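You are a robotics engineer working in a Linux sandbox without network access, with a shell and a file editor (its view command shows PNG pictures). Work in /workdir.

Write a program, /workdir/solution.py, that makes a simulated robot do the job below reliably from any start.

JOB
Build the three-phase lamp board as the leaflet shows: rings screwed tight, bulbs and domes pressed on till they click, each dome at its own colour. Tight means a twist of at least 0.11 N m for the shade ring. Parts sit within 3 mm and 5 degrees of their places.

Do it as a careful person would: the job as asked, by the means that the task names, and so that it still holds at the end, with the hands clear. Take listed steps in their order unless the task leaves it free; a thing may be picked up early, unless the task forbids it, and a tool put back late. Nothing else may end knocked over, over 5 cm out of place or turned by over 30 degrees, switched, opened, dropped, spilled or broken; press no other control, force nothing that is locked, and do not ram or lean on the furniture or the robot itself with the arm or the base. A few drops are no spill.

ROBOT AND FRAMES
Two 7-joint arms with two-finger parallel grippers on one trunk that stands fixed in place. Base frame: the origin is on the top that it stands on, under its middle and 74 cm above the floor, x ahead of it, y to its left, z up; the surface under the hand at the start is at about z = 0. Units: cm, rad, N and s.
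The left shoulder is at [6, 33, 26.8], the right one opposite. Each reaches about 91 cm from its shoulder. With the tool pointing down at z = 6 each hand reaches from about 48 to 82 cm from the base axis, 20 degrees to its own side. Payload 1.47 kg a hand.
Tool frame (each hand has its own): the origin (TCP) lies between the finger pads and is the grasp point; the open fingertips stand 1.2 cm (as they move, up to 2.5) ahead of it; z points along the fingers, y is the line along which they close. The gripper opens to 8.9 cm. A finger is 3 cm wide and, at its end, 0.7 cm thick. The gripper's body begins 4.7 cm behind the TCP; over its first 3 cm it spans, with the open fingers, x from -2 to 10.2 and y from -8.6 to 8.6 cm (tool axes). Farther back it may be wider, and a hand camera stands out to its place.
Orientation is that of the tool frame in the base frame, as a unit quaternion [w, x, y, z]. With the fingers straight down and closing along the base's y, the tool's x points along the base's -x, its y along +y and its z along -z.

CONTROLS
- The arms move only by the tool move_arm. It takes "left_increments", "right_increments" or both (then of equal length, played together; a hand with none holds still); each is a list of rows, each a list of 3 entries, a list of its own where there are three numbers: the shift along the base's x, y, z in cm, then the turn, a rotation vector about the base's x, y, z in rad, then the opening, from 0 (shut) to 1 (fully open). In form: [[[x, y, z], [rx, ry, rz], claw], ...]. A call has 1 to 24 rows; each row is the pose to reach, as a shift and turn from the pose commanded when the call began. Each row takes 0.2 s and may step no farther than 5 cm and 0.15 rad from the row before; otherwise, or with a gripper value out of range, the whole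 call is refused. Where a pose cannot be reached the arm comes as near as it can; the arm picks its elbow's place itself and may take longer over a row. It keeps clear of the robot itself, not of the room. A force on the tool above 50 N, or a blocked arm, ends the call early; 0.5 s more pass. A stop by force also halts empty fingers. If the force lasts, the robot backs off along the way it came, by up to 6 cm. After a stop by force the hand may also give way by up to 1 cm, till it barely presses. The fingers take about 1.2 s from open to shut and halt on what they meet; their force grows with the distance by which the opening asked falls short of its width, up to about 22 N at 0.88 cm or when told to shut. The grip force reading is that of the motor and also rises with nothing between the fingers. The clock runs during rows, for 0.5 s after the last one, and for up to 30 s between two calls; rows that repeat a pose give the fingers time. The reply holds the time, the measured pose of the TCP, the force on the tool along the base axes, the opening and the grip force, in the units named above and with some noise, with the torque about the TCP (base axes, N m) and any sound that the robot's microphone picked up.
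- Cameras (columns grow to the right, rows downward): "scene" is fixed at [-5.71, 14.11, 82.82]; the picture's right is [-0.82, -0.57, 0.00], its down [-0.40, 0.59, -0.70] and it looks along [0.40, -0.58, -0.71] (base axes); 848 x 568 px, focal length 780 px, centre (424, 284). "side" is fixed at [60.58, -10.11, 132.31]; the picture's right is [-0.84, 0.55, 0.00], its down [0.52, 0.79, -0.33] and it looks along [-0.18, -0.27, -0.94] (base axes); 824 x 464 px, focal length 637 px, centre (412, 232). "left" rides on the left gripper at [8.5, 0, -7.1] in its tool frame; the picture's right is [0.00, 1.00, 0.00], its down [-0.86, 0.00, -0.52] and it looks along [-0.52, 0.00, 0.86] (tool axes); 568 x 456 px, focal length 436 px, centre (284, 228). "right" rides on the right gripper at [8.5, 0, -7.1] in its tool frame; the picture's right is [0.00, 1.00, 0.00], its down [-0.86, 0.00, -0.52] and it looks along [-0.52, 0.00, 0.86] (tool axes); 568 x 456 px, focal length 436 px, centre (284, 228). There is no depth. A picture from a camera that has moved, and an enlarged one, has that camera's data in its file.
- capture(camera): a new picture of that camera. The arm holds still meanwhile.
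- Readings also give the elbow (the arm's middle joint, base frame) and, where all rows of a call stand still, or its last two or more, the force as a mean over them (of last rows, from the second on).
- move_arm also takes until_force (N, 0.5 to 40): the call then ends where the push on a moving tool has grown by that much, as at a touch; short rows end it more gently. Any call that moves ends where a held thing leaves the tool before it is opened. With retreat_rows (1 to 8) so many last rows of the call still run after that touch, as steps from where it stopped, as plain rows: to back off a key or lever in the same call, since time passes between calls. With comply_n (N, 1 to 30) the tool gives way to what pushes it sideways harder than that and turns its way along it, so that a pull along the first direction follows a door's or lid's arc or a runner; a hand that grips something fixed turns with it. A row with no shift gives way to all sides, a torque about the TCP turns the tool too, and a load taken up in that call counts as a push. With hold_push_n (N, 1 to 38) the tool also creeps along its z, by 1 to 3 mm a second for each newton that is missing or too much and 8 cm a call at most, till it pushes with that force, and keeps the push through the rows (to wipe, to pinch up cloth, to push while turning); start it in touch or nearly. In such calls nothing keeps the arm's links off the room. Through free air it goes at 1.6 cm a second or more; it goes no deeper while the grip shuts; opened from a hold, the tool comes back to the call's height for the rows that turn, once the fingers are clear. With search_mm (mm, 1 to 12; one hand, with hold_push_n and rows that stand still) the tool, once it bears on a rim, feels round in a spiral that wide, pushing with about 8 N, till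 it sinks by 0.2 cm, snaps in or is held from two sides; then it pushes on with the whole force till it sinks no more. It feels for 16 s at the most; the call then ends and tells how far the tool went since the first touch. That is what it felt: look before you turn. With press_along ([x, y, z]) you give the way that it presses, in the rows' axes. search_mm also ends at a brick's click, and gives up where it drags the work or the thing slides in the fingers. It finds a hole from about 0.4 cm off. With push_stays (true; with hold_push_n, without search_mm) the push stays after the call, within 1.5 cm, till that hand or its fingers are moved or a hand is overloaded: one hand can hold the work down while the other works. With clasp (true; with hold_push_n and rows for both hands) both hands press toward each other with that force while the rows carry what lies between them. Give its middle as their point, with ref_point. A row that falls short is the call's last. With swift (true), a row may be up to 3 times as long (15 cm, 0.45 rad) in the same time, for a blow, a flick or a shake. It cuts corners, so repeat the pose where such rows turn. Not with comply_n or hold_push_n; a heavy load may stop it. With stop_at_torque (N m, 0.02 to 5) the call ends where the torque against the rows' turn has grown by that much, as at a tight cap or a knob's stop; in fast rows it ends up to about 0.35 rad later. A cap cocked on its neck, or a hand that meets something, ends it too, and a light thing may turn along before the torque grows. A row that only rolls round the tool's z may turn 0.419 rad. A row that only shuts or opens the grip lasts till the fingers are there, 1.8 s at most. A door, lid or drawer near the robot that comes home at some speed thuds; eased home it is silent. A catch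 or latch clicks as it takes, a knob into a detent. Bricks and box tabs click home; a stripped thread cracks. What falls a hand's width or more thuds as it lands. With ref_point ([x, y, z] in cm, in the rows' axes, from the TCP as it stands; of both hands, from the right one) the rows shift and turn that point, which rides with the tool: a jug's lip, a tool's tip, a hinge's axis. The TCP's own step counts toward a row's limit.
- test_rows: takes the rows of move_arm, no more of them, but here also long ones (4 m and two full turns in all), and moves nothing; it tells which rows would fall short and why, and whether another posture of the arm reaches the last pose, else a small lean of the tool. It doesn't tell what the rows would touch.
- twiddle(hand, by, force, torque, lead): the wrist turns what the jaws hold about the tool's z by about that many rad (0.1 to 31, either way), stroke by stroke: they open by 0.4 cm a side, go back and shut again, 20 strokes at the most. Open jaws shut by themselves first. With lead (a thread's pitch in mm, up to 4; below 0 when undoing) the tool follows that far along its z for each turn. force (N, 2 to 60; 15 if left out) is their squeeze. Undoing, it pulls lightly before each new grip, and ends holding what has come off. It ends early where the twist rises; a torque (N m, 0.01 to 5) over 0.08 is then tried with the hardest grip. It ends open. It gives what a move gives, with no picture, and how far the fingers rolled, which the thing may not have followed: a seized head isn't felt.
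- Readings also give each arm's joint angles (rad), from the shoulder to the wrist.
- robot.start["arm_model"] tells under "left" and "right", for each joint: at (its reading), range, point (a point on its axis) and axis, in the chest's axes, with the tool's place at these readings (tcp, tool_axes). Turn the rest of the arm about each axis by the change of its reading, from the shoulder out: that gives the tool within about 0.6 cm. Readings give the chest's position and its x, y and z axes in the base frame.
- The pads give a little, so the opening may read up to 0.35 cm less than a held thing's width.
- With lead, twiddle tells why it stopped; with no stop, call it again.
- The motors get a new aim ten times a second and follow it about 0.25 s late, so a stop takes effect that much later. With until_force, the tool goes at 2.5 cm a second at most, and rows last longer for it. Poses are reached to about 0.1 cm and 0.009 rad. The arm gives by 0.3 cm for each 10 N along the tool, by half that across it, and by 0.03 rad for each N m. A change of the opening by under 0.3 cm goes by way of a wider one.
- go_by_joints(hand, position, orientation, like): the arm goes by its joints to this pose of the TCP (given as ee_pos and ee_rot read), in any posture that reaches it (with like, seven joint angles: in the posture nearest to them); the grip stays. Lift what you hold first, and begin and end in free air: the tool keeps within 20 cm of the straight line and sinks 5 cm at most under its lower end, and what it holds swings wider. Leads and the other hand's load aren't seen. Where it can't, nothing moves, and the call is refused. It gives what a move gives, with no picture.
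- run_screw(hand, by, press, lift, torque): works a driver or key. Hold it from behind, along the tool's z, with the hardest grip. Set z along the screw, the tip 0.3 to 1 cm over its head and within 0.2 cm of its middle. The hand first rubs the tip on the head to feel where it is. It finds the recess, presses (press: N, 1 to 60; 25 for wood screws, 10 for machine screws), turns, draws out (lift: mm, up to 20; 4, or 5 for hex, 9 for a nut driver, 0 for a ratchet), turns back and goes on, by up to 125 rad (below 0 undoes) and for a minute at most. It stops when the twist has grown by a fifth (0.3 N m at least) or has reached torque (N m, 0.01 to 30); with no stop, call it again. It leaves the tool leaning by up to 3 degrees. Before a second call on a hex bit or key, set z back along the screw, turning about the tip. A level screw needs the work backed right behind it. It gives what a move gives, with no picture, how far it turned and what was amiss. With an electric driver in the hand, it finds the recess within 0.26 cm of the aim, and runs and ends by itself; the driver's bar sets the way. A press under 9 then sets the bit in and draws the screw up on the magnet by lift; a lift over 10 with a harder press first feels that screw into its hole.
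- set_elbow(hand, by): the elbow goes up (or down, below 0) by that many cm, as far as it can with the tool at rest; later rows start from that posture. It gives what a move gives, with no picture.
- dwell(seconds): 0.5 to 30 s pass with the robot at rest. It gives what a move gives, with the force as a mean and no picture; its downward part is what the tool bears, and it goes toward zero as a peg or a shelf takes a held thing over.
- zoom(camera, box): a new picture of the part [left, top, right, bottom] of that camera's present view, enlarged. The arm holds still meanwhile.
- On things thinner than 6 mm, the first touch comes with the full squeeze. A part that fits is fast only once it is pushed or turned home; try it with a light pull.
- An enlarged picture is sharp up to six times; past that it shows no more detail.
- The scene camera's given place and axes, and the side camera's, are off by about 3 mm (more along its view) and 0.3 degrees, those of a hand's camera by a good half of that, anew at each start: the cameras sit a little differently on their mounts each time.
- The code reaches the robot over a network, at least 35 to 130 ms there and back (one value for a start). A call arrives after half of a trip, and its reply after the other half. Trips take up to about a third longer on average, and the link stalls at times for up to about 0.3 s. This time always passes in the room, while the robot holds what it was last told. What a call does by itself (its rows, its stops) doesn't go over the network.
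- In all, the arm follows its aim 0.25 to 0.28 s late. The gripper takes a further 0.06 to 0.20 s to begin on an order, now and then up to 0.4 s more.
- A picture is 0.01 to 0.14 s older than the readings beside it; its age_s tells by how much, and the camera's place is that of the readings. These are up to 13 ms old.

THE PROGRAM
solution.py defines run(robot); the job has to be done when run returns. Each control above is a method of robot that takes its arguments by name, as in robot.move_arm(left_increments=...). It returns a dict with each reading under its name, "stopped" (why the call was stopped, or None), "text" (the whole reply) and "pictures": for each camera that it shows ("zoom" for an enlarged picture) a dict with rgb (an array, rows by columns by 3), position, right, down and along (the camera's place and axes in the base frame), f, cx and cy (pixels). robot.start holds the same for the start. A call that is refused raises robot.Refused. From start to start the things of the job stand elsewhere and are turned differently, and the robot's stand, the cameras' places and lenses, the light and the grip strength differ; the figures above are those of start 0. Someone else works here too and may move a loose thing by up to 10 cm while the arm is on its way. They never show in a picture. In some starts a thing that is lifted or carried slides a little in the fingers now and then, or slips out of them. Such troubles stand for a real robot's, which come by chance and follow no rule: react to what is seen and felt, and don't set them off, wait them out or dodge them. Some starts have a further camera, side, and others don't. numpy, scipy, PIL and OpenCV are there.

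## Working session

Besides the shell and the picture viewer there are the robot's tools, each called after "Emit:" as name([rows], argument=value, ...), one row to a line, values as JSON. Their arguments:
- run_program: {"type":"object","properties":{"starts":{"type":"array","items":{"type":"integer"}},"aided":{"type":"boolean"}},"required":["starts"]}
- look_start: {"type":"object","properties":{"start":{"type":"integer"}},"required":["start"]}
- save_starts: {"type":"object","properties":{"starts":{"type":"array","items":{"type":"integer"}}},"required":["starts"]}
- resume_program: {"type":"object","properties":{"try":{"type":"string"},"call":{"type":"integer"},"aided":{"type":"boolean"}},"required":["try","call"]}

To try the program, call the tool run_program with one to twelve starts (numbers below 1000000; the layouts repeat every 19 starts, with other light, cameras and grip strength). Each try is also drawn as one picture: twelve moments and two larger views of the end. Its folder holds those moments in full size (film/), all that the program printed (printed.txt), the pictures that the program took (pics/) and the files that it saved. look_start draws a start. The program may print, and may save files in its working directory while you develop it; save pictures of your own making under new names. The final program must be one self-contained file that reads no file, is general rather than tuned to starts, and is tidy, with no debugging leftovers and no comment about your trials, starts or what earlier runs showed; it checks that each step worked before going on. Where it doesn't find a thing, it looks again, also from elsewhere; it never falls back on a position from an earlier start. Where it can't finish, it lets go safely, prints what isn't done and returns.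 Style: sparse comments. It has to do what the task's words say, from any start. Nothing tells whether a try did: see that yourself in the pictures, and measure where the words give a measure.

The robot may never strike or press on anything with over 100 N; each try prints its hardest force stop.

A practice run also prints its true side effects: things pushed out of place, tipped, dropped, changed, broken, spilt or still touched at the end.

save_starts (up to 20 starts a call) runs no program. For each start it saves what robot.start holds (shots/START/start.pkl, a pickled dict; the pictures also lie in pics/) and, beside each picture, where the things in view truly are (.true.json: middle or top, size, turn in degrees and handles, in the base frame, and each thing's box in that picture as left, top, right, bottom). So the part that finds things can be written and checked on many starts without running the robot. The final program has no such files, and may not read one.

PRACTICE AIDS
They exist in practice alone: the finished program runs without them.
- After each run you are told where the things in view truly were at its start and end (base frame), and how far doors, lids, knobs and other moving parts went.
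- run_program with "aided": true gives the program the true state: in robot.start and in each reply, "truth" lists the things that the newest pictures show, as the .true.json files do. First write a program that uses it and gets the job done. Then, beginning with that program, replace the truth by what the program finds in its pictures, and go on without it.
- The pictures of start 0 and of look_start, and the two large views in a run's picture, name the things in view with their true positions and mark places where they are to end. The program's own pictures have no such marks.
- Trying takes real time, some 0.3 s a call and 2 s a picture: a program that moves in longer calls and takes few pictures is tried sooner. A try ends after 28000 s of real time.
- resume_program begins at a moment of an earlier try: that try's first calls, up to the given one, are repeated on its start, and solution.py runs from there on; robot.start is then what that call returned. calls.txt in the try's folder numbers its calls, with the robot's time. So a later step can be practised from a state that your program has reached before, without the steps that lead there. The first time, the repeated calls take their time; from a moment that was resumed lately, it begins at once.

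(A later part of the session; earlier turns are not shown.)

```bash
cd /workdir && cat src/m2_arm.py
```

```text
# ---------------------------------------------------------------- arms

def beads(first, last, count):
    return np.linspace(first, last, count)


# Balls (x, y, z, radius) round the right arm's links, from its shoulder, with all joints at zero.
LINKS = [
    np.vstack([beads((0, 0, -24, 5), (0, 0, -12, 4.8), 4), beads((-2, 0, -27, 6.5), (0, 0, -28, 6.5), 2)]),
    np.vstack([beads((0, -1, -8, 4.8), (0, -1, 0, 5.3), 3), (0, 4, 0, 5)]),
    np.vstack([beads((0, 8.5, 0, 5.3), (0, 8.5, 11, 4.8), 4), beads((0, 4, 13, 4.8), (0, -0.5, 17, 5), 3)]),
    np.vstack([beads((1, 0, 22, 4.7), (5.25, 2.5, 29.3, 4.7), 3), (5.25, -4, 29.3, 4.6)]),
    np.vstack([beads((5.25, -9, 29.3, 4.6), (-2.5, -9, 40, 4.4), 4),
               (-2.5, -4, 41, 4.4), (-2.5, 1, 38, 4.5), (-2.5, 0, 46, 4.4)]),
    np.vstack([beads((-2.5, -1, 50, 4.2), (-2.5, -7, 57, 3.3), 3), (-2.5, -7, 63.5, 4.2)]),
    np.vstack([beads((-2.5, 2, 63.5, 4.5), (-10.1, 0, 63.5, 4.4), 3),
               beads((-10.1, 0, 60.5, 4.2), (-10.1, 0, 70, 4.2), 3)]),
]
MAST = np.vstack([beads((-0.5, 0, 10, 2.6), (-17, 0, 66, 2.6), 19), (-15, 0, 72, 11)])


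def gripper_balls(width):
    """Balls (x, y, z, radius, distance to keep) round the gripper, in the tool frame."""
    half, tip = width / 2, fingertip(width)
    side = [(x, half + 0.3, tip - 0.4, 0.4, 0.2) for x in (-1.15, 0, 1.15)]
    side += [(x, half + 0.6, tip - z, 0.7, 0.2) for x in (-0.9, 0, 0.9) for z in (1.6, 2.6, 3.6)]
    side += [(x, half + 1.3, tip - 4.6, 1.3, 0.4) for x in (-0.7, 0.7)]
    side += [(0, 2.2 + 0.42 * width, -4.0, 1.8, 0.5), (0, 3.6 + 0.35 * width, -6.0, 2.0, 0.5),
             (0, 2.3, -7.4, 3.0, 0.5), (0, 1.6, -11, 3.8, 0.6), (0, 1.5, -15.5, 4.3, 0.8)]
    side = np.array(side)
    middle = [(-3.9, 0, -9.9, 2.2, 0.6), (8.7, 0, -8, 2.3, 0.6), (6, 0, -10.5, 1.8, 0.6), (3.8, 0, -12.5, 1.8, 0.6)]
    return np.vstack([side, side * [1, -1, 1, 1, 1], middle])


def load_balls(kind, hold):
    """Balls round a part, in the frame of the tool whose pose in the part's frame is `hold`."""
    if kind == 'plate':
        balls = [(x, y, 0.2, 1.5) for x in np.linspace(-10, 10, 9) for y in (-1.5, 1.5)]
    elif kind == 'bow':
        balls = [(x, 0, z, 0.8) for x in (-BOW_SPAN, BOW_SPAN) for z in np.linspace(0.8, BOW_BAR, 6)]
    else:
        radius = SOLIDS[kind][0][3]
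        balls = [(0, 0, z, radius) for z in (0.7 * radius, max(0.7 * radius, HEIGHT[kind] - radius))]
    balls = np.array(balls)
    return np.c_[(balls[:, :3] - hold[0]) @ hold[1], balls[:, 3], [0.5] * len(balls)]


class Arm:
    """Kinematics of one arm, for many postures at once."""

    def __init__(self, model, chest, axes, sign):
        self.sign = sign
        self.low, self.high = np.array(model['range']).T
        self.set_joints(np.array(model['point']) @ axes + chest, unit(np.array(model['axis']) @ axes))
        self.tcp = np.array(model['tcp']) @ axes + chest
        self.tool = Rotation.from_matrix((np.array(model['tool_axes']) @ axes).T).as_matrix()
        zero = -np.array([model['at']])
        (self.tcp,), (self.tool,), (points,), (spins,) = self.chain(zero)
        self.set_joints(points, spins)
        self.link_of = np.concatenate([[k] * len(balls) for k, balls in enumerate(LINKS)])
        self.links = np.vstack(LINKS) * [1, sign, 1, 1] + [*points[0], 0]

    def set_joints(self, points, axes):
        self.points, self.axes = points, axes
        self.cross = np.array([np.cross(np.eye(3), axis) for axis in axes])

    def frames(self, q):
        rot = np.tile(np.eye(3), (len(q), 8, 1, 1))
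        shift = np.zeros((len(q), 8, 3))
        for k, (point, cross) in enumerate(zip(self.points, self.cross)):
            angle = q[:, k, None, None]
            rot[:, k + 1] = rot[:, k] @ (np.eye(3) + np.sin(angle) * cross + (1 - np.cos(angle)) * (cross @ cross))
            shift[:, k + 1] = shift[:, k] + (rot[:, k] - rot[:, k + 1]) @ point
        return rot, shift

    def chain(self, q):
        """The TCP, the tool's axes, and a point on and the direction of each joint's axis."""
        rot, shift = self.frames(q)
        points = np.einsum('nkij,kj->nki', rot[:, :7], self.points) + shift[:, :7]
        axes = np.einsum('nkij,kj->nki', rot[:, :7], self.axes)
        return rot[:, 7] @ self.tcp + shift[:, 7], rot[:, 7] @ self.tool, points, axes

    def solve(self, pos, rot, q, elbow_give=1.0, rounds=25):
        """Postures near q that reach the poses, and which of them do."""
        q = np.array(q, float)
        give = np.array([1, 1, elbow_give, 1, 1, 1, 1])
        for _ in range(rounds):
            tcp, tool, points, axes = self.chain(q)
            error = np.hstack([pos - tcp, 30 * rotvec(rot @ tool.transpose(0, 2, 1))])
            jac = np.concatenate([np.cross(axes, tcp[:, None] - points), 30 * axes], 2) * give[:, None]
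            gram = jac.transpose(0, 2, 1) @ jac + 0.3 * np.eye(6)
            step = (jac @ np.linalg.solve(gram, error[..., None]))[..., 0] * give
            q += step / np.maximum(1, np.abs(step).max(1, keepdims=True) / 0.5)
        q[:, ::2] = wrap(q[:, ::2])
        return q, (norm(error) < 0.02) & (self.slack(q) > 0.06)

    def slack(self, q):
        return np.minimum(np.minimum(q - self.low, self.high - q).min(-1), q[..., 3] - 0.3)

    def seeds(self, pos, rot, swivel):
        wrist = pos - 25 * rot[:, :, 2] - self.points[0]
        bearing = np.arctan2(wrist[:, 1], wrist[:, 0])
        reach = np.clip(norm(wrist) / 70, 0, 1)
        q = np.zeros((len(pos), 7))
        q[:, 0], q[:, 1], q[:, 2] = self.sign * bearing - swivel, 1.8 * reach - 1.2, swivel
        q[:, 3], q[:, 5] = 3.3 - 2.2 * reach, 1.1
        q[:, 6] = wrap(self.sign * (bearing - np.arctan2(rot[:, 1, 0], rot[:, 0, 0])))
        return q

    def balls(self, q, width, load=None):
        """Centres for each posture, radii and distances to keep: the links first, then the hand."""
        rot, shift = self.frames(q)
        hand = gripper_balls(width) if load is None else np.vstack([gripper_balls(width), load])
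        link_of = np.r_[self.link_of, [7] * len(hand)]
        local = np.vstack([self.links[:, :3], hand[:, :3] @ self.tool.T + self.tcp])
        centres = np.einsum('nmij,mj->nmi', rot[:, link_of], local) + shift[:, link_of]
        return centres, np.r_[self.links[:, 3], hand[:, 3]], np.r_[[1.5] * len(self.links), hand[:, 4]], link_of


def spacing(first, second):
    """Distances between two batches of point sets."""
    square = (first ** 2).sum(-1)[..., None] + (second ** 2).sum(-1)[..., None, :]
    return np.sqrt(np.maximum(square - 2 * first @ np.swapaxes(second, -1, -2), 0))


@dataclass(eq=False)
class Plan:
    """A posture from which the tool can go straight to the pose of index `choice`."""
    hand: str
    choice: int
    q: np.ndarray
    score: float


class Body:
    """The robot: its readings, and moves that keep clear of the room."""
    SWIVELS = (0.0, 0.5, -0.5, 1.0, -1.0, 1.6, -1.6)
    PACE = np.array([1.0, 1.0, 0.8, 0.8, 0.5, 0.5, 0.2])

    def __init__(self, robot, room):
        self.robot, self.room = robot, room
        self.state = dict(robot.start)
        chest, axes = np.array(self.state['chest position']), np.array(self.state['chest axes'])
        self.arms = {hand: Arm(self.state['arm_model'][hand], chest, axes, sign)
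                     for hand, sign in zip(HANDS, (-1, 1))}
        self.claw = {hand: min(1.0, self.width(hand) / FULL_WIDTH) for hand in HANDS}
        self.part, self.hold, self.load = (dict.fromkeys(HANDS) for _ in range(3))
        self.rest = {}
        self.heard = ''
        self.random = np.random.default_rng(0)

    def pos(self, hand):
        return np.array(self.state[hand + '_ee_pos'], float)

    def rot(self, hand):
        return Rotation.from_quat(np.roll(self.state[hand + '_ee_rot'], -1)).as_matrix()

    def joints(self, hand):
        return np.array(self.state[hand + '_joint angles'], float)

    def width(self, hand):
        return self.state[hand + '_gripper_width']

    def twist(self, hand):
        return self.state[hand + '_moment'][2]

    def call(self, control, **arguments):
        reply = getattr(self.robot, control)(**arguments)
        self.state.update(reply)
        self.heard += ' ' + str(reply.get('heard') or '')
        for hand, part in self.part.items():
            if part:
                part.rot = self.rot(hand) @ self.hold[hand][1].T
                part.pos = self.pos(hand) - part.rot @ self.hold[hand][0]
        trace(self, control, arguments, reply)  #D
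        return reply

    def attach(self, hand, part):
        """From now on the part rides with the tool."""
        part.held = True
        self.part[hand], self.hold[hand] = part, (part.local(self.pos(hand)), part.rot.T @ self.rot(hand))
        self.load[hand] = load_balls(part.kind, self.hold[hand])

    def detach(self, hand):
        part = self.part[hand]
        part.held = False
        self.part[hand] = self.hold[hand] = self.load[hand] = None
        return part

    # -- planning

    def clearance(self, hand, q, width, load=None, skip=(), other=None, least=0.0):
        """For each posture, the smallest gap as a multiple of the distance to keep."""
        centres, radius, keep, link = self.arms[hand].balls(q, width, load)
        base, base_radius = centres[:, link <= 2], radius[link <= 2]
        ends = link >= 5
        own = (spacing(centres[:, ends], base) - base_radius).min(2) - radius[ends]
        centres, radius, keep = centres[:, link > 0], radius[link > 0], np.maximum(keep[link > 0], least)
        gap = self.room.gap(centres, skip)
        gap = np.minimum(gap, np.where(keep > 0.3, centres[..., 2], centres[..., 2] + 0.6))
        gap = np.minimum(gap, (spacing(centres, MAST[:, :3]) - MAST[:, 3]).min(2) - 0.5)
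        partner = OTHER[hand]
        other = self.joints(partner) if other is None else other
        (fixed,), fixed_radius, _, _ = self.arms[partner].balls(other[None], self.width(partner), self.load[partner])
        gap = np.minimum(gap, (spacing(centres, fixed) - fixed_radius).min(2) - 1.5)
        return np.minimum(((gap - radius) / keep).min(1), 1 + own.min(1))

    def plans(self, hand, poses, width, rise=0.0, load=None, skip=(), costs=None, other=None, need=1.0):
        """Ways to stand shifted by `rise` from one of the poses and go straight to it, the best first."""
        arm = self.arms[hand]
        choice = np.repeat(np.arange(len(poses)), len(self.SWIVELS))
        swivel = np.tile(self.SWIVELS, len(poses))
        pos, rot = (np.array(column)[choice] for column in zip(*poses))
        rise = np.broadcast_to(rise, (len(poses), 3))[choice]
        other = self.rest[OTHER[hand]] if other is None else other
        q, good = arm.solve(pos, rot, arm.seeds(pos, rot, swivel), elbow_give=0.05)
        clear, slack = np.full(len(q), 3.0), arm.slack(q)
        for share in np.linspace(0, 1, 4) if rise.any() else [1]:
            if not good.any():
                return []
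            k = np.flatnonzero(good)
            lifted, reached = arm.solve(pos[k] + share * rise[k], rot[k], q[k], rounds=6)
            gap = self.clearance(hand, lifted, width, load if share == 1 else None, skip, other)
            clear[k], slack[k] = np.minimum(clear[k], gap), np.minimum(slack[k], arm.slack(lifted))
            good[k] = reached & (clear[k] > need) & (np.abs(lifted - q[k]).max(1) < 0.6)
            q[k] = lifted
        score = clear + 2 * np.minimum(slack, 0.4) - 0.4 * np.abs(q[:, 2]) + 2.5 * np.minimum(q[:, 1] + 0.9, 0)
        score -= 0.25 * norm((q - self.joints(hand)) * self.PACE)
        if costs is not None:
            score -= np.asarray(costs)[choice]
        return [Plan(hand, choice[k], q[k], score[k]) for k in np.argsort(-score) if good[k]]

    def edge_is_clear(self, hand, first, last):
        count = 3 + int(norm((last - first) * self.PACE) / 0.03)
        q = np.linspace(first, last, count)
        gap = self.clearance(hand, q, self.width(hand), self.load[hand], least=1.0)
        share = np.linspace(0, 1, count)
        need = np.minimum(1, np.minimum(gap[0] + share, gap[-1] + 1 - share) - 0.1)
        return bool((gap >= need).all())

    def route(self, hand, goal, detour=False):
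        """Postures that lead to the goal, by way of higher ones where the straight way is not free."""
        arm, start = self.arms[hand], self.joints(hand)
        if not detour and self.edge_is_clear(hand, start, goal):
            return [goal]
        ends = np.array([start, goal])
        tcp, tool, _, _ = arm.chain(ends)
        count = 160
        share = self.random.choice([0.0, 1.0, 0.3, 0.5, 0.7], count)[:, None]
        guess = start + share * (goal - start)
        guess[:, 2] += self.random.normal(0, 0.3, count)
        spread = self.random.choice([0.0, 0.4, 1.0], count)[:, None]
        pos = tcp[0] + share * (tcp[1] - tcp[0]) + spread * self.random.normal(0, 12, (count, 3)) * [1, 1, 0]
        pos[:, 2] += self.random.uniform(2, 10 + 15 * spread[:, 0])
        vias, good = arm.solve(pos, arm.chain(guess)[1], guess, elbow_give=0.3, rounds=12)
        good &= self.clearance(hand, vias, self.width(hand), self.load[hand], least=1.0) > 1.3
        nodes = np.vstack([ends, vias[good]])
        cost = norm((nodes[:, None] - nodes) * self.PACE) + 0.15
        cost[0, 1] = cost[1, 0] = 0
        checked = set()
        for _ in range(250):
            before = dijkstra(cost, indices=0, return_predecessors=True)[1]
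            if before[1] < 0:
                break
            path = [1]
            while path[0]:
                path.insert(0, before[path[0]])
            for edge in zip(path, path[1:]):
                if edge not in checked and not self.edge_is_clear(hand, *nodes[list(edge)]):
                    cost[edge] = cost[edge[::-1]] = 0
                    break
                checked.add(edge)
            else:
                return list(nodes[path[1:]])
        return None

    # -- moving

    def travel(self, hand, goal):
        """Go through free air to a posture; False if no way is found."""
        for attempt in range(3):
            path = self.route(hand, goal, detour=attempt > 0)
            try:
                for q in path or []:
                    self.swing(hand, q)
            except self.robot.Refused as refusal:  #D
                log('   refused', hand, np.round(q, 2), refusal)  #D
                continue  #D
            except self.robot.Refused:
                continue
            if path:
                return True
        return False

    def swing(self, hand, goal):
        """Short steps, so that the arm keeps to the checked line between its postures."""
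        arm, start = self.arms[hand], self.joints(hand)
        elbow = arm.chain(np.linspace(start, goal, 9))[2][:, 3, 2]
        count = int(max(np.abs(goal - start)[:6].max() / 0.6, 8 * np.abs(np.diff(elbow)).max() / 6)) + 1
        steps = np.linspace(start, goal, count + 1)[1:]
        for q, pos, rot in zip(steps, *arm.chain(steps)[:2]):
            orientation = np.roll(Rotation.from_matrix(rot).as_quat(), 1)
            reply = self.call('go_by_joints', hand=hand, position=pos.tolist(),
                              orientation=orientation.tolist(), like=q.tolist())
            if reply['stopped']:
                raise Trouble(reply['stopped'])
            if np.abs(self.joints(hand) - q).max() > 0.3:
                raise Trouble('the arm took another posture than planned')

    def take(self, plans, target=None):
        """Travel to the first plan that works; with `target`, its pose must be in straight reach."""
        for plan in plans[:1] + plans[1::4][:5]:
            self.park(OTHER[plan.hand])
            if self.travel(plan.hand, plan.q) and (target is None or self.in_reach(plan.hand, *target[plan.choice])):
                return plan
        raise Trouble('no free way there')

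    def in_reach(self, hand, pos, rot):
        rows = self.rows(hand, pos, rot, 2.0, 0.14)
        reply = self.robot.test_rows(**{hand + '_increments': rows})
        if any('fall short' in key for key in reply): log('   test_rows', reply['text'])  #D
        return not any('fall short' in key and value for key, value in reply.items())

    def choose_rest(self):
        for hand, y in zip(HANDS, (38, -33)):
            poses = [(np.array([x, y, z]), facing(h)) for x, z in ((24, 58), (30, 55)) for h in headings(8)]
            costs = [0.0] * 8 + [0.5] * 8
            plans = self.plans(hand, poses, FULL_WIDTH, costs=costs, other=np.zeros(7))
            self.rest[hand] = min(plans[:12], key=lambda plan: abs(plan.q[2]) + 0.2 * abs(plan.q[6])).q

    def park(self, hand):
        if np.abs(self.joints(hand) - self.rest[hand]).max() > 0.15 and not self.travel(hand, self.rest[hand]):
            raise Trouble(f'the {hand} arm cannot get out of the way')

    def rows(self, hand, pos, rot, step, turn_step):
        shift, spin = pos - self.pos(hand), rotvec(rot @ self.rot(hand).T)
        count = int(np.clip(np.ceil(max(norm(shift) / step, norm(spin) / turn_step)), 1, 24))
        return [[(shift * k / count).tolist(), (spin * k / count).tolist(), self.claw[hand]]
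                for k in range(1, count + 1)]

    def play(self, hand, rows, **options):
        """Run rows; True if they ended early at a touch or torque that was asked for."""
        reply = self.call('move_arm', **{hand + '_increments': rows}, **options)
        stopped = reply['stopped'] or ''
        if stopped and not any(words in stopped for words in ('asked', 'sank', 'search')):
            raise Trouble(stopped)
        return bool(stopped)

    def move(self, hand, pos, rot=None, step=2.0, **options):
        rot = self.rot(hand) if rot is None else rot
        return self.play(hand, self.rows(hand, pos, rot, step, 0.14), **options)

    def settle(self, hand, pos, rot, within=0.06):
        for _ in range(4):
            error = pos - self.pos(hand)
            if norm(error * [1, 1, 0.4]) < within and norm(rotvec(rot @ self.rot(hand).T)) < 0.012:
                return
            self.move(hand, pos, rot)

    def set_width(self, hand, width):
        self.claw[hand] = float(np.clip(width / FULL_WIDTH, 0, 1))
        self.play(hand, [[[0, 0, 0], [0, 0, 0], self.claw[hand]]])
```

```bash
cd /workdir && cat src/m5_job.py
```

```text
# ---------------------------------------------------------------- the job

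# Width between the pads, opening to come down with, height of the fingertips on the part.
GRIP = {'plate': (5.6, 7.2, -0.45), 'ring': (3.95, 5.3, 0.25), 'bulb': (2.1, 3.5, 2.3),
        'dome': (3.35, 4.8, 2.0), 'bow': (1.4, 3.4, 10.6)}
# Height of a part's underside over its seat: clear of what it may first touch, and where the fit gets tight.
ENTRY = {'plate': 3.6, 'ring': 2.8, 'bulb': 2.8, 'dome': 5.2, 'bow': 4.2}
NARROW = {'plate': 1.7, 'ring': 0.9, 'bulb': 1.3, 'dome': 1.3, 'bow': 2.6}
CARRY = 13.2
RING_HOME, RING_GRIP, RING_OPENING = 4.4, 7.25, 5.0
TIGHT = 0.25
STILL = [0.0, 0.0, 0.0]
DOWN = [0.0, 0.0, -1.0]


def grasp(kind, pitch, offset, floor):
    """The tool's pose in the frame of a part whose underside is `floor` above the table."""
    width, _, height = GRIP[kind]
    if kind in LONG:
        height = max(height - 0.5 * pitch, 0.1 - floor)
    rot = facing(0, pitch)
    corner = np.array([offset - min(1.5, 0.25 / np.tan(pitch + 1e-6)), 0, height])
    return corner + 1.5 * rot[:, 0] - fingertip(width) * rot[:, 2], rot


def grasp_styles(kind):
    """Cost, lean, shift along the part and slant of the way up, the plainest first."""
    offsets = (0, 6, -6) if kind == 'plate' else (0,)
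    pitches = (0, 0.25) if kind == 'bow' else (0, 0.25, 0.5, 0.75)
    return sorted((2 * pitch + 0.1 * abs(offset) + 4 * slant, pitch, offset, slant)
                  for pitch in pitches for offset in offsets for slant in ((0, 0.35) if pitch > 0.3 else (0,)))


def spun(place, hold):
    """The tool's poses for a part at `place` that is held as `hold`, over the part's symmetries."""
    spins = [rz(angle) for angle in headings(2 if place.kind in LONG else 24)]
    return [(place.at(spin @ hold[0]), place.rot @ spin @ hold[1]) for spin in spins]


def nearest(place, hold, rot):
    """Of those poses, the one that is turned least from `rot`."""
    if place.kind in LONG:
        return min(spun(place, hold), key=lambda pose: norm(rotvec(pose[1] @ rot.T)))
    between = place.rot.T @ rot @ hold[1].T
    spin = rz(np.arctan2(between[1, 0] - between[0, 1], between[0, 0] + between[1, 1]))
    return place.at(spin @ hold[0]), place.rot @ spin @ hold[1]


@dataclass(eq=False)
class Grasp:
    score: float
    plans: list
    poses: list
    ways: list
    hold: tuple
    opening: float


class Job:
    def __init__(self, robot):
        self.room = Room()
        self.body = Body(robot, self.room)
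        self.eyes = Eyes(self.body, self.room)
        self.fitted = {}
        self.turned = dict.fromkeys(HOLDERS, 0.0)
        self.hand = 'right'
        self.origin = None
        self.confirmed = False
        self.failures = 0

    @property
    def board(self):
        return self.eyes.board

    def seat(self, kind, place):
        return Thing(kind, self.board.at([place, 0, SEAT[kind]]), self.board.rot)

    def holding(self, hand):
        part = self.body.part[hand]
        return bool(part) and self.body.width(hand) > 0.5 * GRIP[part.kind][0]

    def watch_board(self, pictures):
        """Measure the board again; False if the hand had to go and look for it."""
        if self.eyes.measure_board(pictures) or self.confirmed:
            self.confirmed = False
            return True
        before = self.board.copy()
        self.eyes.seek_board()
        self.confirmed = norm(self.board.at([10, 0, 0]) - before.at([10, 0, 0])) < 0.4
        return False

    # -- picking up

    def seat_plans(self, hand, seat, hold, need=1.0):
        """Plans to stand over the seat with the part, and the tool's poses where it is let go."""
        poses = spun(seat, hold)
        pos, rot = poses[0]
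        short = max(0.0, BOARD_TOP + 0.9 - pos[2] + fingertip(3) + 1.5 * abs(rot[2, 0])) * (seat.kind == 'plate')
        stops = [(pos + short * UP, rot) for pos, rot in poses]
        rise = (CARRY - seat.pos[2] - short) * UP
        load = load_balls(seat.kind, hold)
        return self.body.plans(hand, stops, GRIP[seat.kind][0] + 0.8, rise, load, need=need), stops

    def choose_grasp(self, thing, seat):
        """The hand and grasp that suit both the part's place and its seat; with less room if need be."""
        width, opening, _ = GRIP[thing.kind]
        for opening, need in ((opening, 1.0), (width + 0.9, 0.9), (width + 0.7, 0.3)):
            best = None
            for cost, pitch, offset, slant in grasp_styles(thing.kind):
                if best and best.score > 3.4 - cost:
                    break
                hold = grasp(thing.kind, pitch, offset, thing.pos[2])
                poses = spun(thing, hold)
                ways = [UP - slant * unit(rot[:, 2] * [1, 1, 0]) for _, rot in poses]
                rises = (CARRY - thing.pos[2]) * np.array(ways)
                costs = [self.eyes.crowding(thing, pos, rot, opening) for pos, rot in poses]
                for hand in HANDS:
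                    picks = self.body.plans(hand, poses, opening, rises, skip=[thing], costs=costs, need=need)
                    puts = picks and self.seat_plans(hand, seat, hold, need)[0]
                    if puts:
                        score = min(picks[0].score, puts[0].score) - cost - 0.5 * (hand not in self.eyes.calibrated)
                        if best is None or score > best.score:
                            best = Grasp(score, picks, poses, ways, hold, opening)
            if best:
                log('  grasp', thing.kind, thing.pos, best.plans[0].hand, round(best.score, 1), best.hold[0], opening, best.ways[0], np.round(best.plans[0].q, 2))  #D
                return best
        raise Trouble(f'the {thing.kind} cannot be reached')

    def reach_for(self, thing, seat):
        """Come down to just over a part, following it if it is moved. Gives the grasping pose and the way up."""
        body, eyes = self.body, self.eyes
        above = HEIGHT[thing.kind] - GRIP[thing.kind][2] + 0.8
        unseen = 0
        for _ in range(6):
            chosen = self.choose_grasp(thing, seat)
            hand = self.hand = chosen.plans[0].hand
            eyes.calibrate(hand)
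            body.set_width(hand, chosen.opening)
            choice = body.take(chosen.plans, chosen.poses).choice
            (pos, rot), way, hover = chosen.poses[choice], chosen.ways[choice], body.pos(hand)
            pictures = [eyes.shoot(hand, 'hover_' + thing.kind)]
            if not eyes.refine(thing, pictures):
                raise Lost(f'the {thing.kind} is not where it was')
            goal = nearest(thing, chosen.hold, rot)
            if norm(goal[0] - pos) > 1.0 or norm(rotvec(goal[1] @ rot.T)) > 0.15:
                continue
            pos, rot = goal
            body.move(hand, pos + above * way, rot)
            body.settle(hand, pos + above * way, rot, 0.12)
            if eyes.confirm(thing, pictures + [eyes.shoot(hand, 'low_' + thing.kind)]) or unseen:
                pos, rot = nearest(thing, chosen.hold, rot)
                body.settle(hand, pos + above * way, rot, 0.12)
                return pos, rot, way
            unseen += 1
            body.move(hand, hover)
        raise Trouble(f'the {thing.kind} keeps moving')

    def pick(self, thing, seat):
        """Take a part up to carrying height."""
        body = self.body
        pos, rot, way = self.reach_for(thing, seat)
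        hand = self.hand
        if body.move(hand, pos, rot, step=0.4, until_force=5) and body.pos(hand)[2] > pos[2] + 0.25:
            raise Lost(f'the fingers met something beside the {thing.kind}')
        body.set_width(hand, 0)
        feel(body, hand, f'grip {body.pos(hand) - pos}')  #D
        if abs(body.width(hand) - GRIP[thing.kind][0]) > 0.3:
            raise Lost(f'the fingers did not close on the {thing.kind}')
        pos, rot = body.pos(hand), body.rot(hand)
        across = rot[:, 1]
        thing.pos = thing.pos + across * ((pos - thing.pos) @ across)
        thing.rot = turn(np.cross(UP, across) * -across[2]) @ rz(heading_of(rot))
        self.origin = thing.copy()
        self.room.things.remove(thing)
        body.attach(hand, thing)
        body.move(hand, pos + 1.5 * UP, rot, step=0.5)
        body.move(hand, pos + (CARRY - self.origin.pos[2]) * way, rot)

    # -- putting on

    def check_hold(self, hand, pictures, from_side=False):
        """Measure the part in the fingers, more thoroughly if it has slid there."""
        eyes, kind = self.eyes, self.body.part[hand].kind
        if not self.holding(hand):
            raise Lost(f'the {kind} has slipped out')
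        before = self.body.part[hand]
        moved = None if from_side else eyes.measure_hold(hand, pictures)
        if moved is None or moved > 0.3:
            self.body.attach(hand, before)
            if kind != 'ring':
                pictures = pictures + eyes.side_looks(hand)
            if eyes.measure_hold(hand, pictures, slid=True) is None:
                raise Trouble(f'the {kind} is not seen in the fingers')

    def bring(self, hand, place):
        """Carry the part to just over its seat; gives the tool's pose with the part on the seat."""
        body, eyes, kind = self.body, self.eyes, self.body.part[hand].kind

        def goal():
            return nearest(self.seat(kind, place), body.hold[hand], body.rot(hand))

        for attempt in range(5):
            for need in (1.0, 0.3):
                plans, stops = self.seat_plans(hand, self.seat(kind, place), body.hold[hand], need)
                if plans:
                    break
            body.take(plans, stops)
            hover, planned = body.pos(hand), goal()
            pictures = [eyes.shoot(hand, 'over_' + kind)]
            if not self.watch_board(pictures):
                continue
            self.check_hold(hand, pictures)
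            pos, rot = goal()
            if norm(pos - planned[0]) > 1.5 or norm(rotvec(rot @ planned[1].T)) > 0.15:
                continue
            entry = ENTRY[kind] * UP
            body.move(hand, pos + entry, rot, step=1.0)
            body.settle(hand, pos + entry, rot)
            pictures = [eyes.shoot(hand, 'entry_' + kind)]
            if eyes.measure_board(pictures, 0.5) or attempt:
                self.check_hold(hand, pictures, from_side=kind == 'bow')
                pos, rot = goal()
                body.settle(hand, pos + entry, rot)
                return pos, rot
            body.move(hand, hover)
        raise Trouble('the board keeps moving')

    def lower(self, hand, pos, rot, heights):
        """Go down in stages, so that the arm's drift is taken out on the way; True if something is touched."""
        for height in heights:
            touched = self.body.move(hand, pos + height * UP, rot, step=0.2, until_force=3)
            feel(self.body, hand, f'lower {self.body.pos(hand) - pos}')  #D
            if touched:
                return True
        return self.body.state[hand + '_wrist_force'][2] > 2

    def insert(self, hand, pos, rot):
        """Lower the part onto its seat, feeling for the way where it catches."""
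        body, kind = self.body, self.body.part[hand].kind

        def height():
            return body.pos(hand)[2] - pos[2]

        def press(force, rows, **options):
            body.play(hand, [[STILL, STILL, 0]] * rows, hold_push_n=force, press_along=DOWN, **options)
            feel(body, hand, f'insert {body.pos(hand) - pos}')  #D

        body.heard = ''
        if not self.lower(hand, pos, rot, [*(NARROW[kind] + np.array([1.2, 0.8, 0.45, 0.15])), -0.6]):
            raise Trouble(f'the {kind} met nothing at its seat')
        feel(body, hand, f'insert {body.pos(hand) - pos}')  #D
        if kind == 'bow' and height() > NARROW[kind] + 0.15 and self.failures < 2:
            raise Trouble('the legs of the bow miss their holes')
        slack = 1.1 if kind == 'plate' else 0.45
        caught = height() > slack
        for attempt in range(7):
            if height() < slack:
                break
            if attempt % 2:
                press(8, 2, search_mm=4)
            else:
                press(8, 6)
        else:
            raise Trouble(f'the {kind} does not go on')
        if kind == 'bow' and caught:
            self.check_hold(hand, [self.eyes.shoot(hand, 'seated_bow')], from_side=True)
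            if norm(body.part[hand].pos - self.seat(kind, 0).pos) > 0.6:
                raise Trouble('the legs of the bow are not in their holes')
        if kind in ('bulb', 'dome'):
            for force in (11, 16, 22):
                press(force, 5)
                if 'snap' in body.heard:
                    break
            else:
                raise Trouble(f'the {kind} does not click')
            body.move(hand, body.pos(hand) + 0.4 * UP)

    def let_go(self, hand, width, rise):
        body = self.body
        part = body.part[hand] and body.detach(hand)
        body.set_width(hand, width + 1.0)
        body.move(hand, body.pos(hand) + 2 * UP, step=0.7)
        body.move(hand, body.pos(hand) + (rise - 2) * UP)
        return part

    def inspect(self, part, hand):
        """How far a part on the board stands above its seat, looking again from elsewhere if in doubt."""
        pictures = [self.eyes.shoot(hand, 'done_' + part.kind)]
        if self.watch_board(pictures):
            height = self.eyes.height_over(part, pictures)
            if height is not None and height < 0.3:
                return height
        pictures = self.eyes.view(part.pos, 24, (-0.2, 0.0))
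        self.watch_board(pictures)
        self.confirmed = False
        return self.eyes.height_over(part, pictures)

    def fit(self, kind, place):
        """Put a part on; a part that is in the hand already is used."""
        colour = self.eyes.labels[place] if kind == 'dome' else ''
        if not self.body.part[self.hand]:
            seat = self.seat(kind, place)
            things = [thing for thing in self.room.all(kind) if not thing.fitted and thing.colour == colour]
            if not things:
                raise Lost(f'no {colour} {kind} is in sight')
            self.pick(min(things, key=lambda thing: norm(thing.pos - seat.pos)), seat)
        hand = self.hand
        self.insert(hand, *self.bring(hand, place))
        part, seat = self.let_go(hand, GRIP[kind][0], CARRY - SEAT[kind]), self.seat(kind, place)
        part.pos, part.rot, part.fitted = seat.pos, seat.rot, True
        self.room.things.append(part)
        if kind in ('bulb', 'dome'):
            self.eyes.measure_board([self.eyes.shoot(hand, 'done_' + kind)])
        else:
            height = self.inspect(part, hand)
            if height is None:
                self.room.things.remove(part)
                raise Lost(f'the {kind} is not on its seat')
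            if height > 0.4:
                part.pos, part.fitted = part.pos + height * UP, False
                raise Trouble(f'the {kind} stands too high')
        self.fitted[kind, place] = part

    # -- screwing

    def plan_strokes(self, ring):
        """Hand, posture over the ring and length of a clockwise stroke from there."""
        body, best = self.body, None
        poses = [(ring.pos * [1, 1, 0] + RING_GRIP * UP, facing(heading)) for heading in headings(8)]
        for hand in (self.hand, OTHER[self.hand]):
            arm, other = body.arms[hand], body.rest[OTHER[hand]]
            for plan in body.plans(hand, poses, RING_OPENING, 8 * UP, skip=[ring])[:8]:
                pos, rot = poses[plan.choice]
                low = np.repeat(arm.solve(pos[None], rot[None], plan.q[None])[0], 58, 0)
                low[:, 6] = arm.sign * np.linspace(-2.85, 2.85, 58)
                gap = body.clearance(hand, low, RING_OPENING, skip=[ring], other=other)
                high = np.c_[np.tile(plan.q[:6], (58, 1)), low[:, 6]]
                gap = np.minimum(gap, body.clearance(hand, high, RING_OPENING, other=other))
                for steps in (19, 14, 9):
                    worst = np.lib.stride_tricks.sliding_window_view(np.minimum(gap, 2.0), steps + 2).min(1)
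                    first = np.argmax(worst - 0.02 * np.abs(high[:len(worst), 6] - body.joints(hand)[6]))
                    score = worst[first] + 0.1 * steps + 0.5 * plan.score + 0.4 * (hand == self.hand)
                    if worst[first] > 1 and (best is None or score > best[0]):
                        best = score, hand, high[first], 0.1 * steps
        if best is None:
            raise Trouble('there is no room to turn the ring')
        return best[1:]

    def tighten(self, kind, place):
        body, eyes, ring = self.body, self.eyes, self.fitted[kind, place]
        for _ in range(4):
            hand, q, stroke = self.plan_strokes(ring)
            self.hand = hand
            eyes.calibrate(hand)
            body.set_width(hand, RING_OPENING)
            body.take([Plan(hand, 0, q, 0)])
            if self.watch_board([eyes.shoot(hand, 'tighten')]):
                break
        else:
            raise Trouble('the board keeps moving')
        pos, rot = self.board.at([place, 0, RING_GRIP]), facing(heading_of(body.rot(hand)))
        body.move(hand, pos + 2.6 * UP, rot)
        body.settle(hand, pos + 2.6 * UP, rot, 0.1)
        if body.move(hand, pos, rot, step=0.4, until_force=4):
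            raise Trouble('the fingers do not get down beside the ring')
        count = int(np.ceil(stroke / 0.08))
        rows = [[STILL, [0, 0, -stroke * k / count], 0] for k in range(1, count + 1)]
        seated = False
        for _ in range(int(20 / stroke) + 4):
            body.settle(hand, pos, rot, 0.1)
            body.set_width(hand, 0)
            if abs(body.width(hand) - GRIP[kind][0]) > 0.25:
                raise Trouble('the fingers did not close on the ring')
            if seated and self.snug(hand, stroke):
                break
            seated = not seated and body.play(hand, rows, hold_push_n=6, stop_at_torque=0.12)
            self.turned[place] += wrap(heading_of(rot) - heading_of(body.rot(hand)))
            feel(body, hand, f'stroke {self.turned[place]:.1f} {seated}')  #D
            body.set_width(hand, RING_OPENING)
            body.move(hand, pos, rot)
        else:
            raise Trouble('the ring does not get tight')
        self.let_go(hand, GRIP[kind][0], CARRY - RING_HOME)
        ring.pos[2] = RING_HOME
        height = self.inspect(ring, hand)
        if self.turned[place] < 11 and (height is None or height > 0.2):
            raise Trouble('the ring is not screwed home')

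    def snug(self, hand, stroke):
        """Turn on in small steps, pressing so that the board stays put; True once the twist is there."""
        body, twists = self.body, [0.0] * 4
        for _ in range(int(stroke / 0.05)):
            body.play(hand, [[STILL, [0, 0, -0.05], 0]] * 2, hold_push_n=9)
            twists.append(body.twist(hand))
            feel(body, hand, 'snug')  #D
            if body.pos(hand)[2] < RING_GRIP - 0.35:
                return False
            if (twists[-1] > TIGHT and twists[-2] > TIGHT - 0.06) or np.mean(twists[-4:]) > TIGHT - 0.07:
                return True
        return False

    # -- the whole

    def withdraw(self):
        """Bring the working hand up, with its part if it still has it."""
        body, hand = self.body, self.hand
        if body.part[hand] and not self.holding(hand):
            body.detach(hand)
        part = body.part[hand]
        rise = CARRY - part.pos[2] if part else 17 - body.pos(hand)[2]
        if not part and body.claw[hand] == 0:
            body.set_width(hand, body.width(hand) + 1.2)
        if rise > 0.5:
            body.move(hand, body.pos(hand) + rise * UP, step=1.0)

    def put_back(self):
        """Set the held part down where it was taken from."""
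        body, hand = self.body, self.hand
        part, place = body.part[hand], self.origin
        poses = spun(place, body.hold[hand])
        plans = body.plans(hand, poses, GRIP[part.kind][0] + 1, (CARRY - place.pos[2]) * UP, body.load[hand], need=0.3)
        pos, rot = poses[body.take(plans, poses).choice]
        body.move(hand, pos + 4.5 * UP, rot)
        body.settle(hand, pos + 4.5 * UP, rot)
        body.move(hand, pos - 0.5 * UP, rot, step=0.25, until_force=3)
        self.let_go(hand, GRIP[part.kind][0], CARRY)
        self.room.things.append(Thing(part.kind, place.pos, rz(heading_of(place.rot)), part.colour))

    def attempt(self, step, *arguments):
        """Run a step, setting things right and trying again when it fails; True if it worked."""
        lost = False
        for self.failures in range(8):
            try:
                if self.failures:
                    held = self.body.part[self.hand]
                    self.withdraw()
                    lost |= bool(held) and not self.body.part[self.hand]
                    if self.body.part[self.hand] and (lost or self.failures % 3 == 0):
                        self.put_back()
                    if lost:
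                        self.eyes.survey()
                        lost = False
                log('STEP', step.__name__, arguments)  #D
                step(*arguments)
                return True
            except (Trouble, self.body.robot.Refused) as trouble:
                print('Trying again:', trouble)
                log('TROUBLE', trouble)  #D
                lost |= isinstance(trouble, Lost)
        return False

    def leave(self):
        self.withdraw()
        if self.body.part[self.hand]:
            self.put_back()
        for hand in HANDS:
            self.body.park(hand)

    def build(self):
        steps = [(self.fit, 'plate', 0.0)]
        for place in HOLDERS:
            steps += [(self.fit, 'ring', place), (self.tighten, 'ring', place)]
        steps += [(self.fit, kind, place) for kind in ('bulb', 'dome') for place in HOLDERS]
        steps += [(self.fit, 'bow', 0.0)]
        if self.attempt(self.eyes.explore):
            while steps and self.attempt(*steps[0]):
                del steps[0]
        self.attempt(self.leave)
        for step, kind, place in steps:
            print(f'Not done: {step.__name__} the {kind} at {place:+.0f} cm along the board')
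        if not steps:
            print('The lamp board is built.')


def run(robot):
    Job(robot).build()
```

```bash
cd /workdir && cat src/m4_eyes.py
```

```text
def view_poses(target, distance, pitches, count=12):
    """Tool poses from which the hand's camera looks at the target; at a pitch of 0.54 it looks straight down."""
    rots = [facing(heading, pitch) for pitch in pitches for heading in headings(count)]
    return [(target - rot @ (CAMERA_AT + distance * CAMERA_ALONG), rot) for rot in rots]


def freedoms_in(rot, shift, spin):
    """Freedoms along and about the axes of a frame."""
    freedoms = np.zeros((6, 6))
    freedoms[:3, :3], freedoms[3:, 3:] = (rot * shift).T, (rot * spin).T
    return freedoms


class Eyes:
    """Takes pictures and keeps the room's list of things true to them."""

    def __init__(self, body, room):
        self.body, self.room = body, room
        self.mounts, self.greys = {}, {}
        self.calibrated = set()
        self.labels = None
        self.bare = None
        DEV['mounts'] = self.mounts  #D

    @property
    def board(self):
        return self.room.all('board')[0]

    def in_view(self):
        return self.room.things + [part for part in self.body.part.values() if part]

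    def develop(self, camera, data):
        """A picture that knows where the robot hides the room, with colours relative to the table's."""
        body = self.body
        picture = Picture(data, self.mounts.setdefault(camera, np.zeros(6)))
        balls = [MAST, beads((-7, 0, 6, 4), (4.5, 0, 6, 3), 4)]
        for hand in HANDS:
            width, tool = body.width(hand), Thing('tool', body.pos(hand), body.rot(hand))
            (centres,), radii, keep, link = body.arms[hand].balls(body.joints(hand)[None], width)
            shown = (link < 7) | ((keep > 0.45) & (hand != camera))
            balls.append(np.c_[centres, radii + 0.5][shown])
            picture.covers.append((tool, [faces(piece) for piece in finger_pieces(width)]))
        picture.blind_to(np.vstack(balls))
        greys = self.greys.setdefault(camera, [])
        if len(greys) < 10:
            greys.append(table_samples(picture))
        picture.hues -= commonest(np.vstack(greys)).astype(np.float32)
        table = np.abs(picture.hues[..., 1] - picture.hues[..., 2]) < 0.05
        if table.mean() > 0.1:
            picture.hues[..., 0] -= np.median(picture.hues[..., 0][table])
        return picture

    def shoot(self, camera, tag=''):
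        data = self.body.call('capture', camera=camera)['pictures'][camera]
        dump(self.body, data, camera, tag)  #D
        return self.develop(camera, data)

    def view(self, target, distance, pitches=(0.54, 0.3)):
        """A picture of the target from above, if a hand gets there. A hand that holds a part takes it itself."""
        body = self.body
        poses = view_poses(np.array(target, float), distance, pitches)
        costs = [0.5 * abs(rot[1, 0]) + 3 * (np.sin(pitches[0]) - rot[2, 0]) for _, rot in poses]
        for hand in [hand for hand in HANDS if body.part[hand]] or ('right', 'left'):
            plans = body.plans(hand, poses, FULL_WIDTH, load=body.load[hand], costs=costs)
            if plans:
                if not body.part[hand] and body.claw[hand] < 1:
                    body.set_width(hand, FULL_WIDTH)
                body.take(plans)
                return [self.shoot(hand, 'view')]
        return []

    def overview(self, shifted=False):
        spots = (((12, 35), (32, 33), (48, 35), (32, 10), (12, 12), (32, 62), (10, 60), (50, 60)) if shifted
                 else ((22, 20), (42, 18), (42, 48), (20, 50)))
        return [picture for x, y in spots for picture in self.view((x, self.room.right_edge + y, 0), 42)]

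    # -- the first look

    def explore(self):
        """Map the room, find the board and read its labels."""
        body, room = self.body, self.room
        pictures = [self.develop(camera, data) for camera, data in body.robot.start['pictures'].items()]
        pictures = [picture for picture in pictures if len(table_samples(picture)) > 60]
        map_room(room, pictures)
        for attempt in range(3):
            log('  room', room.right_edge, room.far_wall, np.round(room.leaflets, 1).tolist())  #D
            body.choose_rest()
            edge, close = room.right_edge, self.overview(attempt == 1)
            pictures += close
            self.bare = map_room(room, pictures)
            boards = find('board', '', close, room, [])
            if boards and room.right_edge > edge - 8:
                break
        if not boards:
            raise Trouble('the board is not in sight')
        log('  room', room.right_edge, room.far_wall, np.round(room.leaflets, 1).tolist())  #D
        room.things[:] = boards[:1]
        self.labels = label_colours(self.board, self.calibrate('right') + close)
        if not self.labels:
            raise Trouble('the labels cannot be read')
        log('  labels', self.labels)  #D
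        self.take_stock(close)
        room.unknown = []
        body.choose_rest()

    def calibrate(self, hand):
        """Find how the hand's camera sits on its mount, from views of the board from opposite sides."""
        if hand in self.calibrated:
            return []
        body, board, mount = self.body, self.board, self.mounts[hand]
        body.set_width(hand, FULL_WIDTH)
        for _ in range(3):
            used, guides = [], {}
            for pitch, distance in ((0.0, 21), (0.45, 22), (0.0, 26), (0.2, 20)):
                poses = view_poses(board.at([0, 0, 6]), distance, [pitch])
                costs = [sum(1.5 * np.cos(heading_of(rot) - heading) for heading in used)
                         + abs(rot[:, 0] @ board.rot[:, 0]) for _, rot in poses]
                plans = body.plans(hand, poses, FULL_WIDTH, costs=costs)
                if plans:
                    used.append(heading_of(poses[body.take(plans).choice][1]))
                    picture, guide = self.shoot(hand, 'calib'), board.copy()
                    if locate(guide, [picture], self.room.things[1:], 1.5, 0.5):
                        guides[picture] = guide
            pictures, probe = list(guides), board.copy()
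            if len(pictures) == len(used):
                for reaches, guide in (((10,), guides), ((4, 3, 2, 2), None)):
                    match = fit(probe, pictures, on_table(0.5, 0.05), self.room.things[1:], None, mount, reaches, guide)
                log('  calibrated', hand, len(pictures), mount[:3], np.degrees(mount[3:]), round(match.share, 2), versus(probe))  #D
                if match.share > 0.8 or not pictures:
                    self.move_board(probe)
                    self.calibrated.add(hand)
                    return pictures
                mount[:] = 0
            self.seek_board()
        raise Trouble(f'the {hand} camera does not show the board as it should')

    # -- loose things

    def take_stock(self, pictures):
        """List the loose things anew; True if all that are still needed were found."""
        room = self.room
        fitted = [thing for thing in room.things if thing.fitted]
        known = [self.board] + fitted
        away = fitted + [part for part in self.body.part.values() if part]
        complete = True
        for kind, colour, count in [('plate', '', 1), ('stand', '', 1), *[('dome', name, 1) for name in COLOURS],
                                    ('bulb', '', 3), ('ring', '', 3), ('bow', '', 1)]:
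            count -= sum((thing.kind, thing.colour) == (kind, colour) for thing in away)
            if kind == 'bow':
                found = [Thing('bow', stand.pos + 0.45 * UP, stand.rot) for stand in known if stand.kind == 'stand']
                found = [bow for bow in found if count and locate(bow, pictures, known)]
            else:
                found = find(kind, colour, pictures, room, known)[:count] if count else []
            complete &= len(found) == count
            known += found
            for thing in found: log('  stock', versus(thing))  #D
            if len(found) < count: log('  stock MISSING', colour, kind, count - len(found))  #D
        room.things[:] = known
        return complete

    def survey(self):
        pictures = []
        for shifted in (False, True):
            pictures += self.overview(shifted)
            if self.refind_board(pictures) and self.take_stock(pictures):
                return

    def refine(self, thing, pictures, reach=1.0):
        """Measure a loose thing again, or find it near by; True if it is seen."""
        if locate(thing, pictures, self.room.things, reach):
            log('  refine', DEV['match'], versus(thing))  #D
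            return True
        log('  refine FAILED', DEV['match'], versus(thing))  #D
        known = [other for other in self.room.things if other is not thing]
        near = [] if thing.kind == 'bow' else find(thing.kind, thing.colour, pictures, self.room, known)
        for other in near[:1]:
            thing.pos, thing.rot = other.pos, other.rot
            log('  found again', versus(thing))  #D
        return bool(near)

    def confirm(self, thing, pictures):
        """True if the last picture shows a loose thing where it is thought to be. Both together give its height."""
        probe, others = thing.copy(), [other for other in self.room.things if other is not thing]
        seen = locate(probe, pictures[-1:], others, 0.6, 0.8)
        log('  confirm', DEV['match'], probe.pos - thing.pos, versus(probe))  #D
        if not seen or norm(probe.pos - thing.pos) > 0.8:
            return False
        if len(FLOORS[thing.kind]) > 1:
            free = probe.copy()
            freedoms = np.vstack([on_table(0.5, 0.02), [0, 0, 0.6, 0, 0, 0]])
            search(free, pictures, freedoms[[0, 1, 3]], others)
            fit(free, pictures, freedoms, others)
            log('  height', versus(free))  #D
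            free.pos[2] = min(FLOORS[thing.kind], key=lambda z: abs(z - free.pos[2]))
            if locate(free, pictures[-1:], others, 0.4, 0.8):
                probe = free
        thing.pos, thing.rot = probe.pos, probe.rot
        return True

    def crowding(self, thing, pos, rot, opening):
        """A cost for anything but bare table under the fingers."""
        if thing.kind != 'ring':
            return 0.0
        tips = block(np.linspace(-1.5, 1.5, 5), np.outer((1, -1), (0.3, 0.7, 1.1)).ravel(), [fingertip(opening)])
        x, y, _ = (pos + (tips + [0, opening / 2, 0] * np.sign(tips)) @ rot.T).T
        return 3 * np.mean(~self.bare[np.searchsorted(XS, x) - 1, np.searchsorted(YS, y) - 1])

    # -- the board

    def move_board(self, place):
        """Set the board's place, and with it that of the parts on it."""
        board = self.board
        for thing in self.room.things[:0:-1]:
            if thing.fitted:
                thing.pos, thing.rot = place.at(board.local(thing.pos)), place.rot @ board.rot.T @ thing.rot
        board.pos, board.rot = place.pos, place.rot

    def measure_board(self, pictures, reach=0.8):
        """True if the board is seen about where it is thought to be."""
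        probe, others = self.board.copy(), self.in_view()[1:]
        if not locate(probe, pictures, others, reach):
            log('  board FAILED', DEV['match'], versus(probe))  #D
            return False
        log('  board', DEV['match'], 'moved', probe.pos - self.board.pos, versus(probe))  #D
        self.move_board(probe)
        return True

    def refind_board(self, pictures):
        if self.measure_board(pictures):
            return True
        for guess in blobs('board', '', pictures):
            flip = np.pi if guess.rot[:, 0] @ self.board.rot[:, 0] < 0 else 0
            before = self.board.copy()
            self.move_board(Thing('board', guess.pos, guess.rot @ rz(flip)))
            if self.measure_board(pictures, 1.6):
                return True
            self.move_board(before)
        return False

    def seek_board(self):
        if any(self.body.part.values()):
            found = self.refind_board(self.view(self.board.pos, 34, (0.0, 0.3)))
        else:
            found = self.refind_board(self.view(self.board.pos, 42)) or self.refind_board(self.overview())
        if not found:
            raise Lost('the board is not in sight')

    def height_over(self, part, pictures):
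        """How far a part on the board is above where it is thought to be; None if it is not seen there."""
        probe = part.copy()
        others = [other for other in self.in_view() if other is not part]
        spin = {'plate': (0.03, 0.03, 0.003), 'bow': (0.04, 0.01, 0.003)}.get(part.kind, (1e-6,) * 3)
        freedoms = freedoms_in(part.rot, (0.06, 0.06, 0.5), spin)
        search(probe, pictures, 2 * freedoms[[2, 3]], others)
        match = fit(probe, pictures, freedoms, others)
        colour = colour_fits(probe, pictures, others)
        ends = block((-10, 10) if part.kind in LONG else [0], [0], [0])
        log('  check', round(match.share, 2), round(match.visible, 2), round(colour, 2), match.doubt[2].round(2), (probe.at(ends) - part.at(ends))[:, 2], versus(probe))  #D
        if match.share < 0.55 or colour < 0.5:
            return None
        return (probe.at(ends) - part.at(ends))[:, 2].max()

    # -- a part in the hand

    def measure_hold(self, hand, pictures, slid=False):
        """Measure how the part sits in the fingers. Gives how far it has moved there, or None if it is not seen."""
        body, part, others = self.body, self.body.part[hand], self.room.things
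        probe, tool = part.copy(), body.rot(hand)
        pads = body.pos(hand) + (fingertip(body.width(hand)) - 0.9) * tool[:, 2]
        if slid:
            freedoms = freedoms_in(tool, (0.5, 0.15, 0.5), (0.1 if part.kind in LONG else 0.02, 0.08, 0.015))
            for chosen in ([0, 2, 4], [3], [0, 2, 4], [3]):
                search(probe, pictures, 2.2 * freedoms[chosen], others, pads)
        else:
            freedoms = freedoms_in(tool, (0.04, 0.1, 0.15), (0.006, 0.004, 0.01))
        match = fit(probe, pictures, freedoms, others, pads, reaches=(6, 4, 3, 2))
        moved = norm(probe.pos - part.pos) + 3 * norm(rotvec(probe.rot @ part.rot.T))
        log('  hold', slid, round(match.share, 2), round(match.visible, 2), (probe.pos - part.pos) @ tool, np.degrees(rotvec(probe.rot @ part.rot.T) @ tool), versus(probe))  #D
        if match.share < 0.62:
            return None
        body.attach(hand, probe)
        return moved

    def side_looks(self, hand):
        """Two slanting pictures of the held part by the other hand, each set right on the board in it."""
        body, part, helper = self.body, self.body.part[hand], OTHER[hand]
        target = part.at([0, 0, 3.0 if part.kind == 'bow' else 0.0])
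        poses = view_poses(target, 32 if part.kind in LONG else 25, (-0.2, -0.45, 1.25, 1.5), 18)
        slants = np.array([rot @ CAMERA_ALONG @ body.rot(hand)[:, 0] for _, rot in poses])
        pictures = []
        for slant in (0.55, -0.55):
            plans = body.plans(helper, poses, body.width(helper), costs=6 * np.abs(slants - slant), other=body.joints(hand))
            if any(body.travel(helper, plan.q) for plan in plans[:12:3]):
                pictures.append(self.shoot(helper, 'side'))
                self.set_right(pictures[-1])
                log('  side look', DEV['match'], pictures[-1].mount - self.mounts[helper], pictures[-1].pose()[1][:, 2])  #D
        body.park(helper)
        return pictures

    def set_right(self, picture):
        """Correct a picture's camera pose so that the board appears where it is known to be."""
        picture.mount = picture.mount.copy()
        guide, others = self.board.copy(), self.in_view()[1:]
        if locate(guide, [picture], others, strict=0.5):
            for reaches, guides in (((10,), {picture: guide}), ((3, 2), None)):
                fit(self.board.copy(), [picture], on_table(0.001), others, None, picture.mount, reaches, guides)
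```

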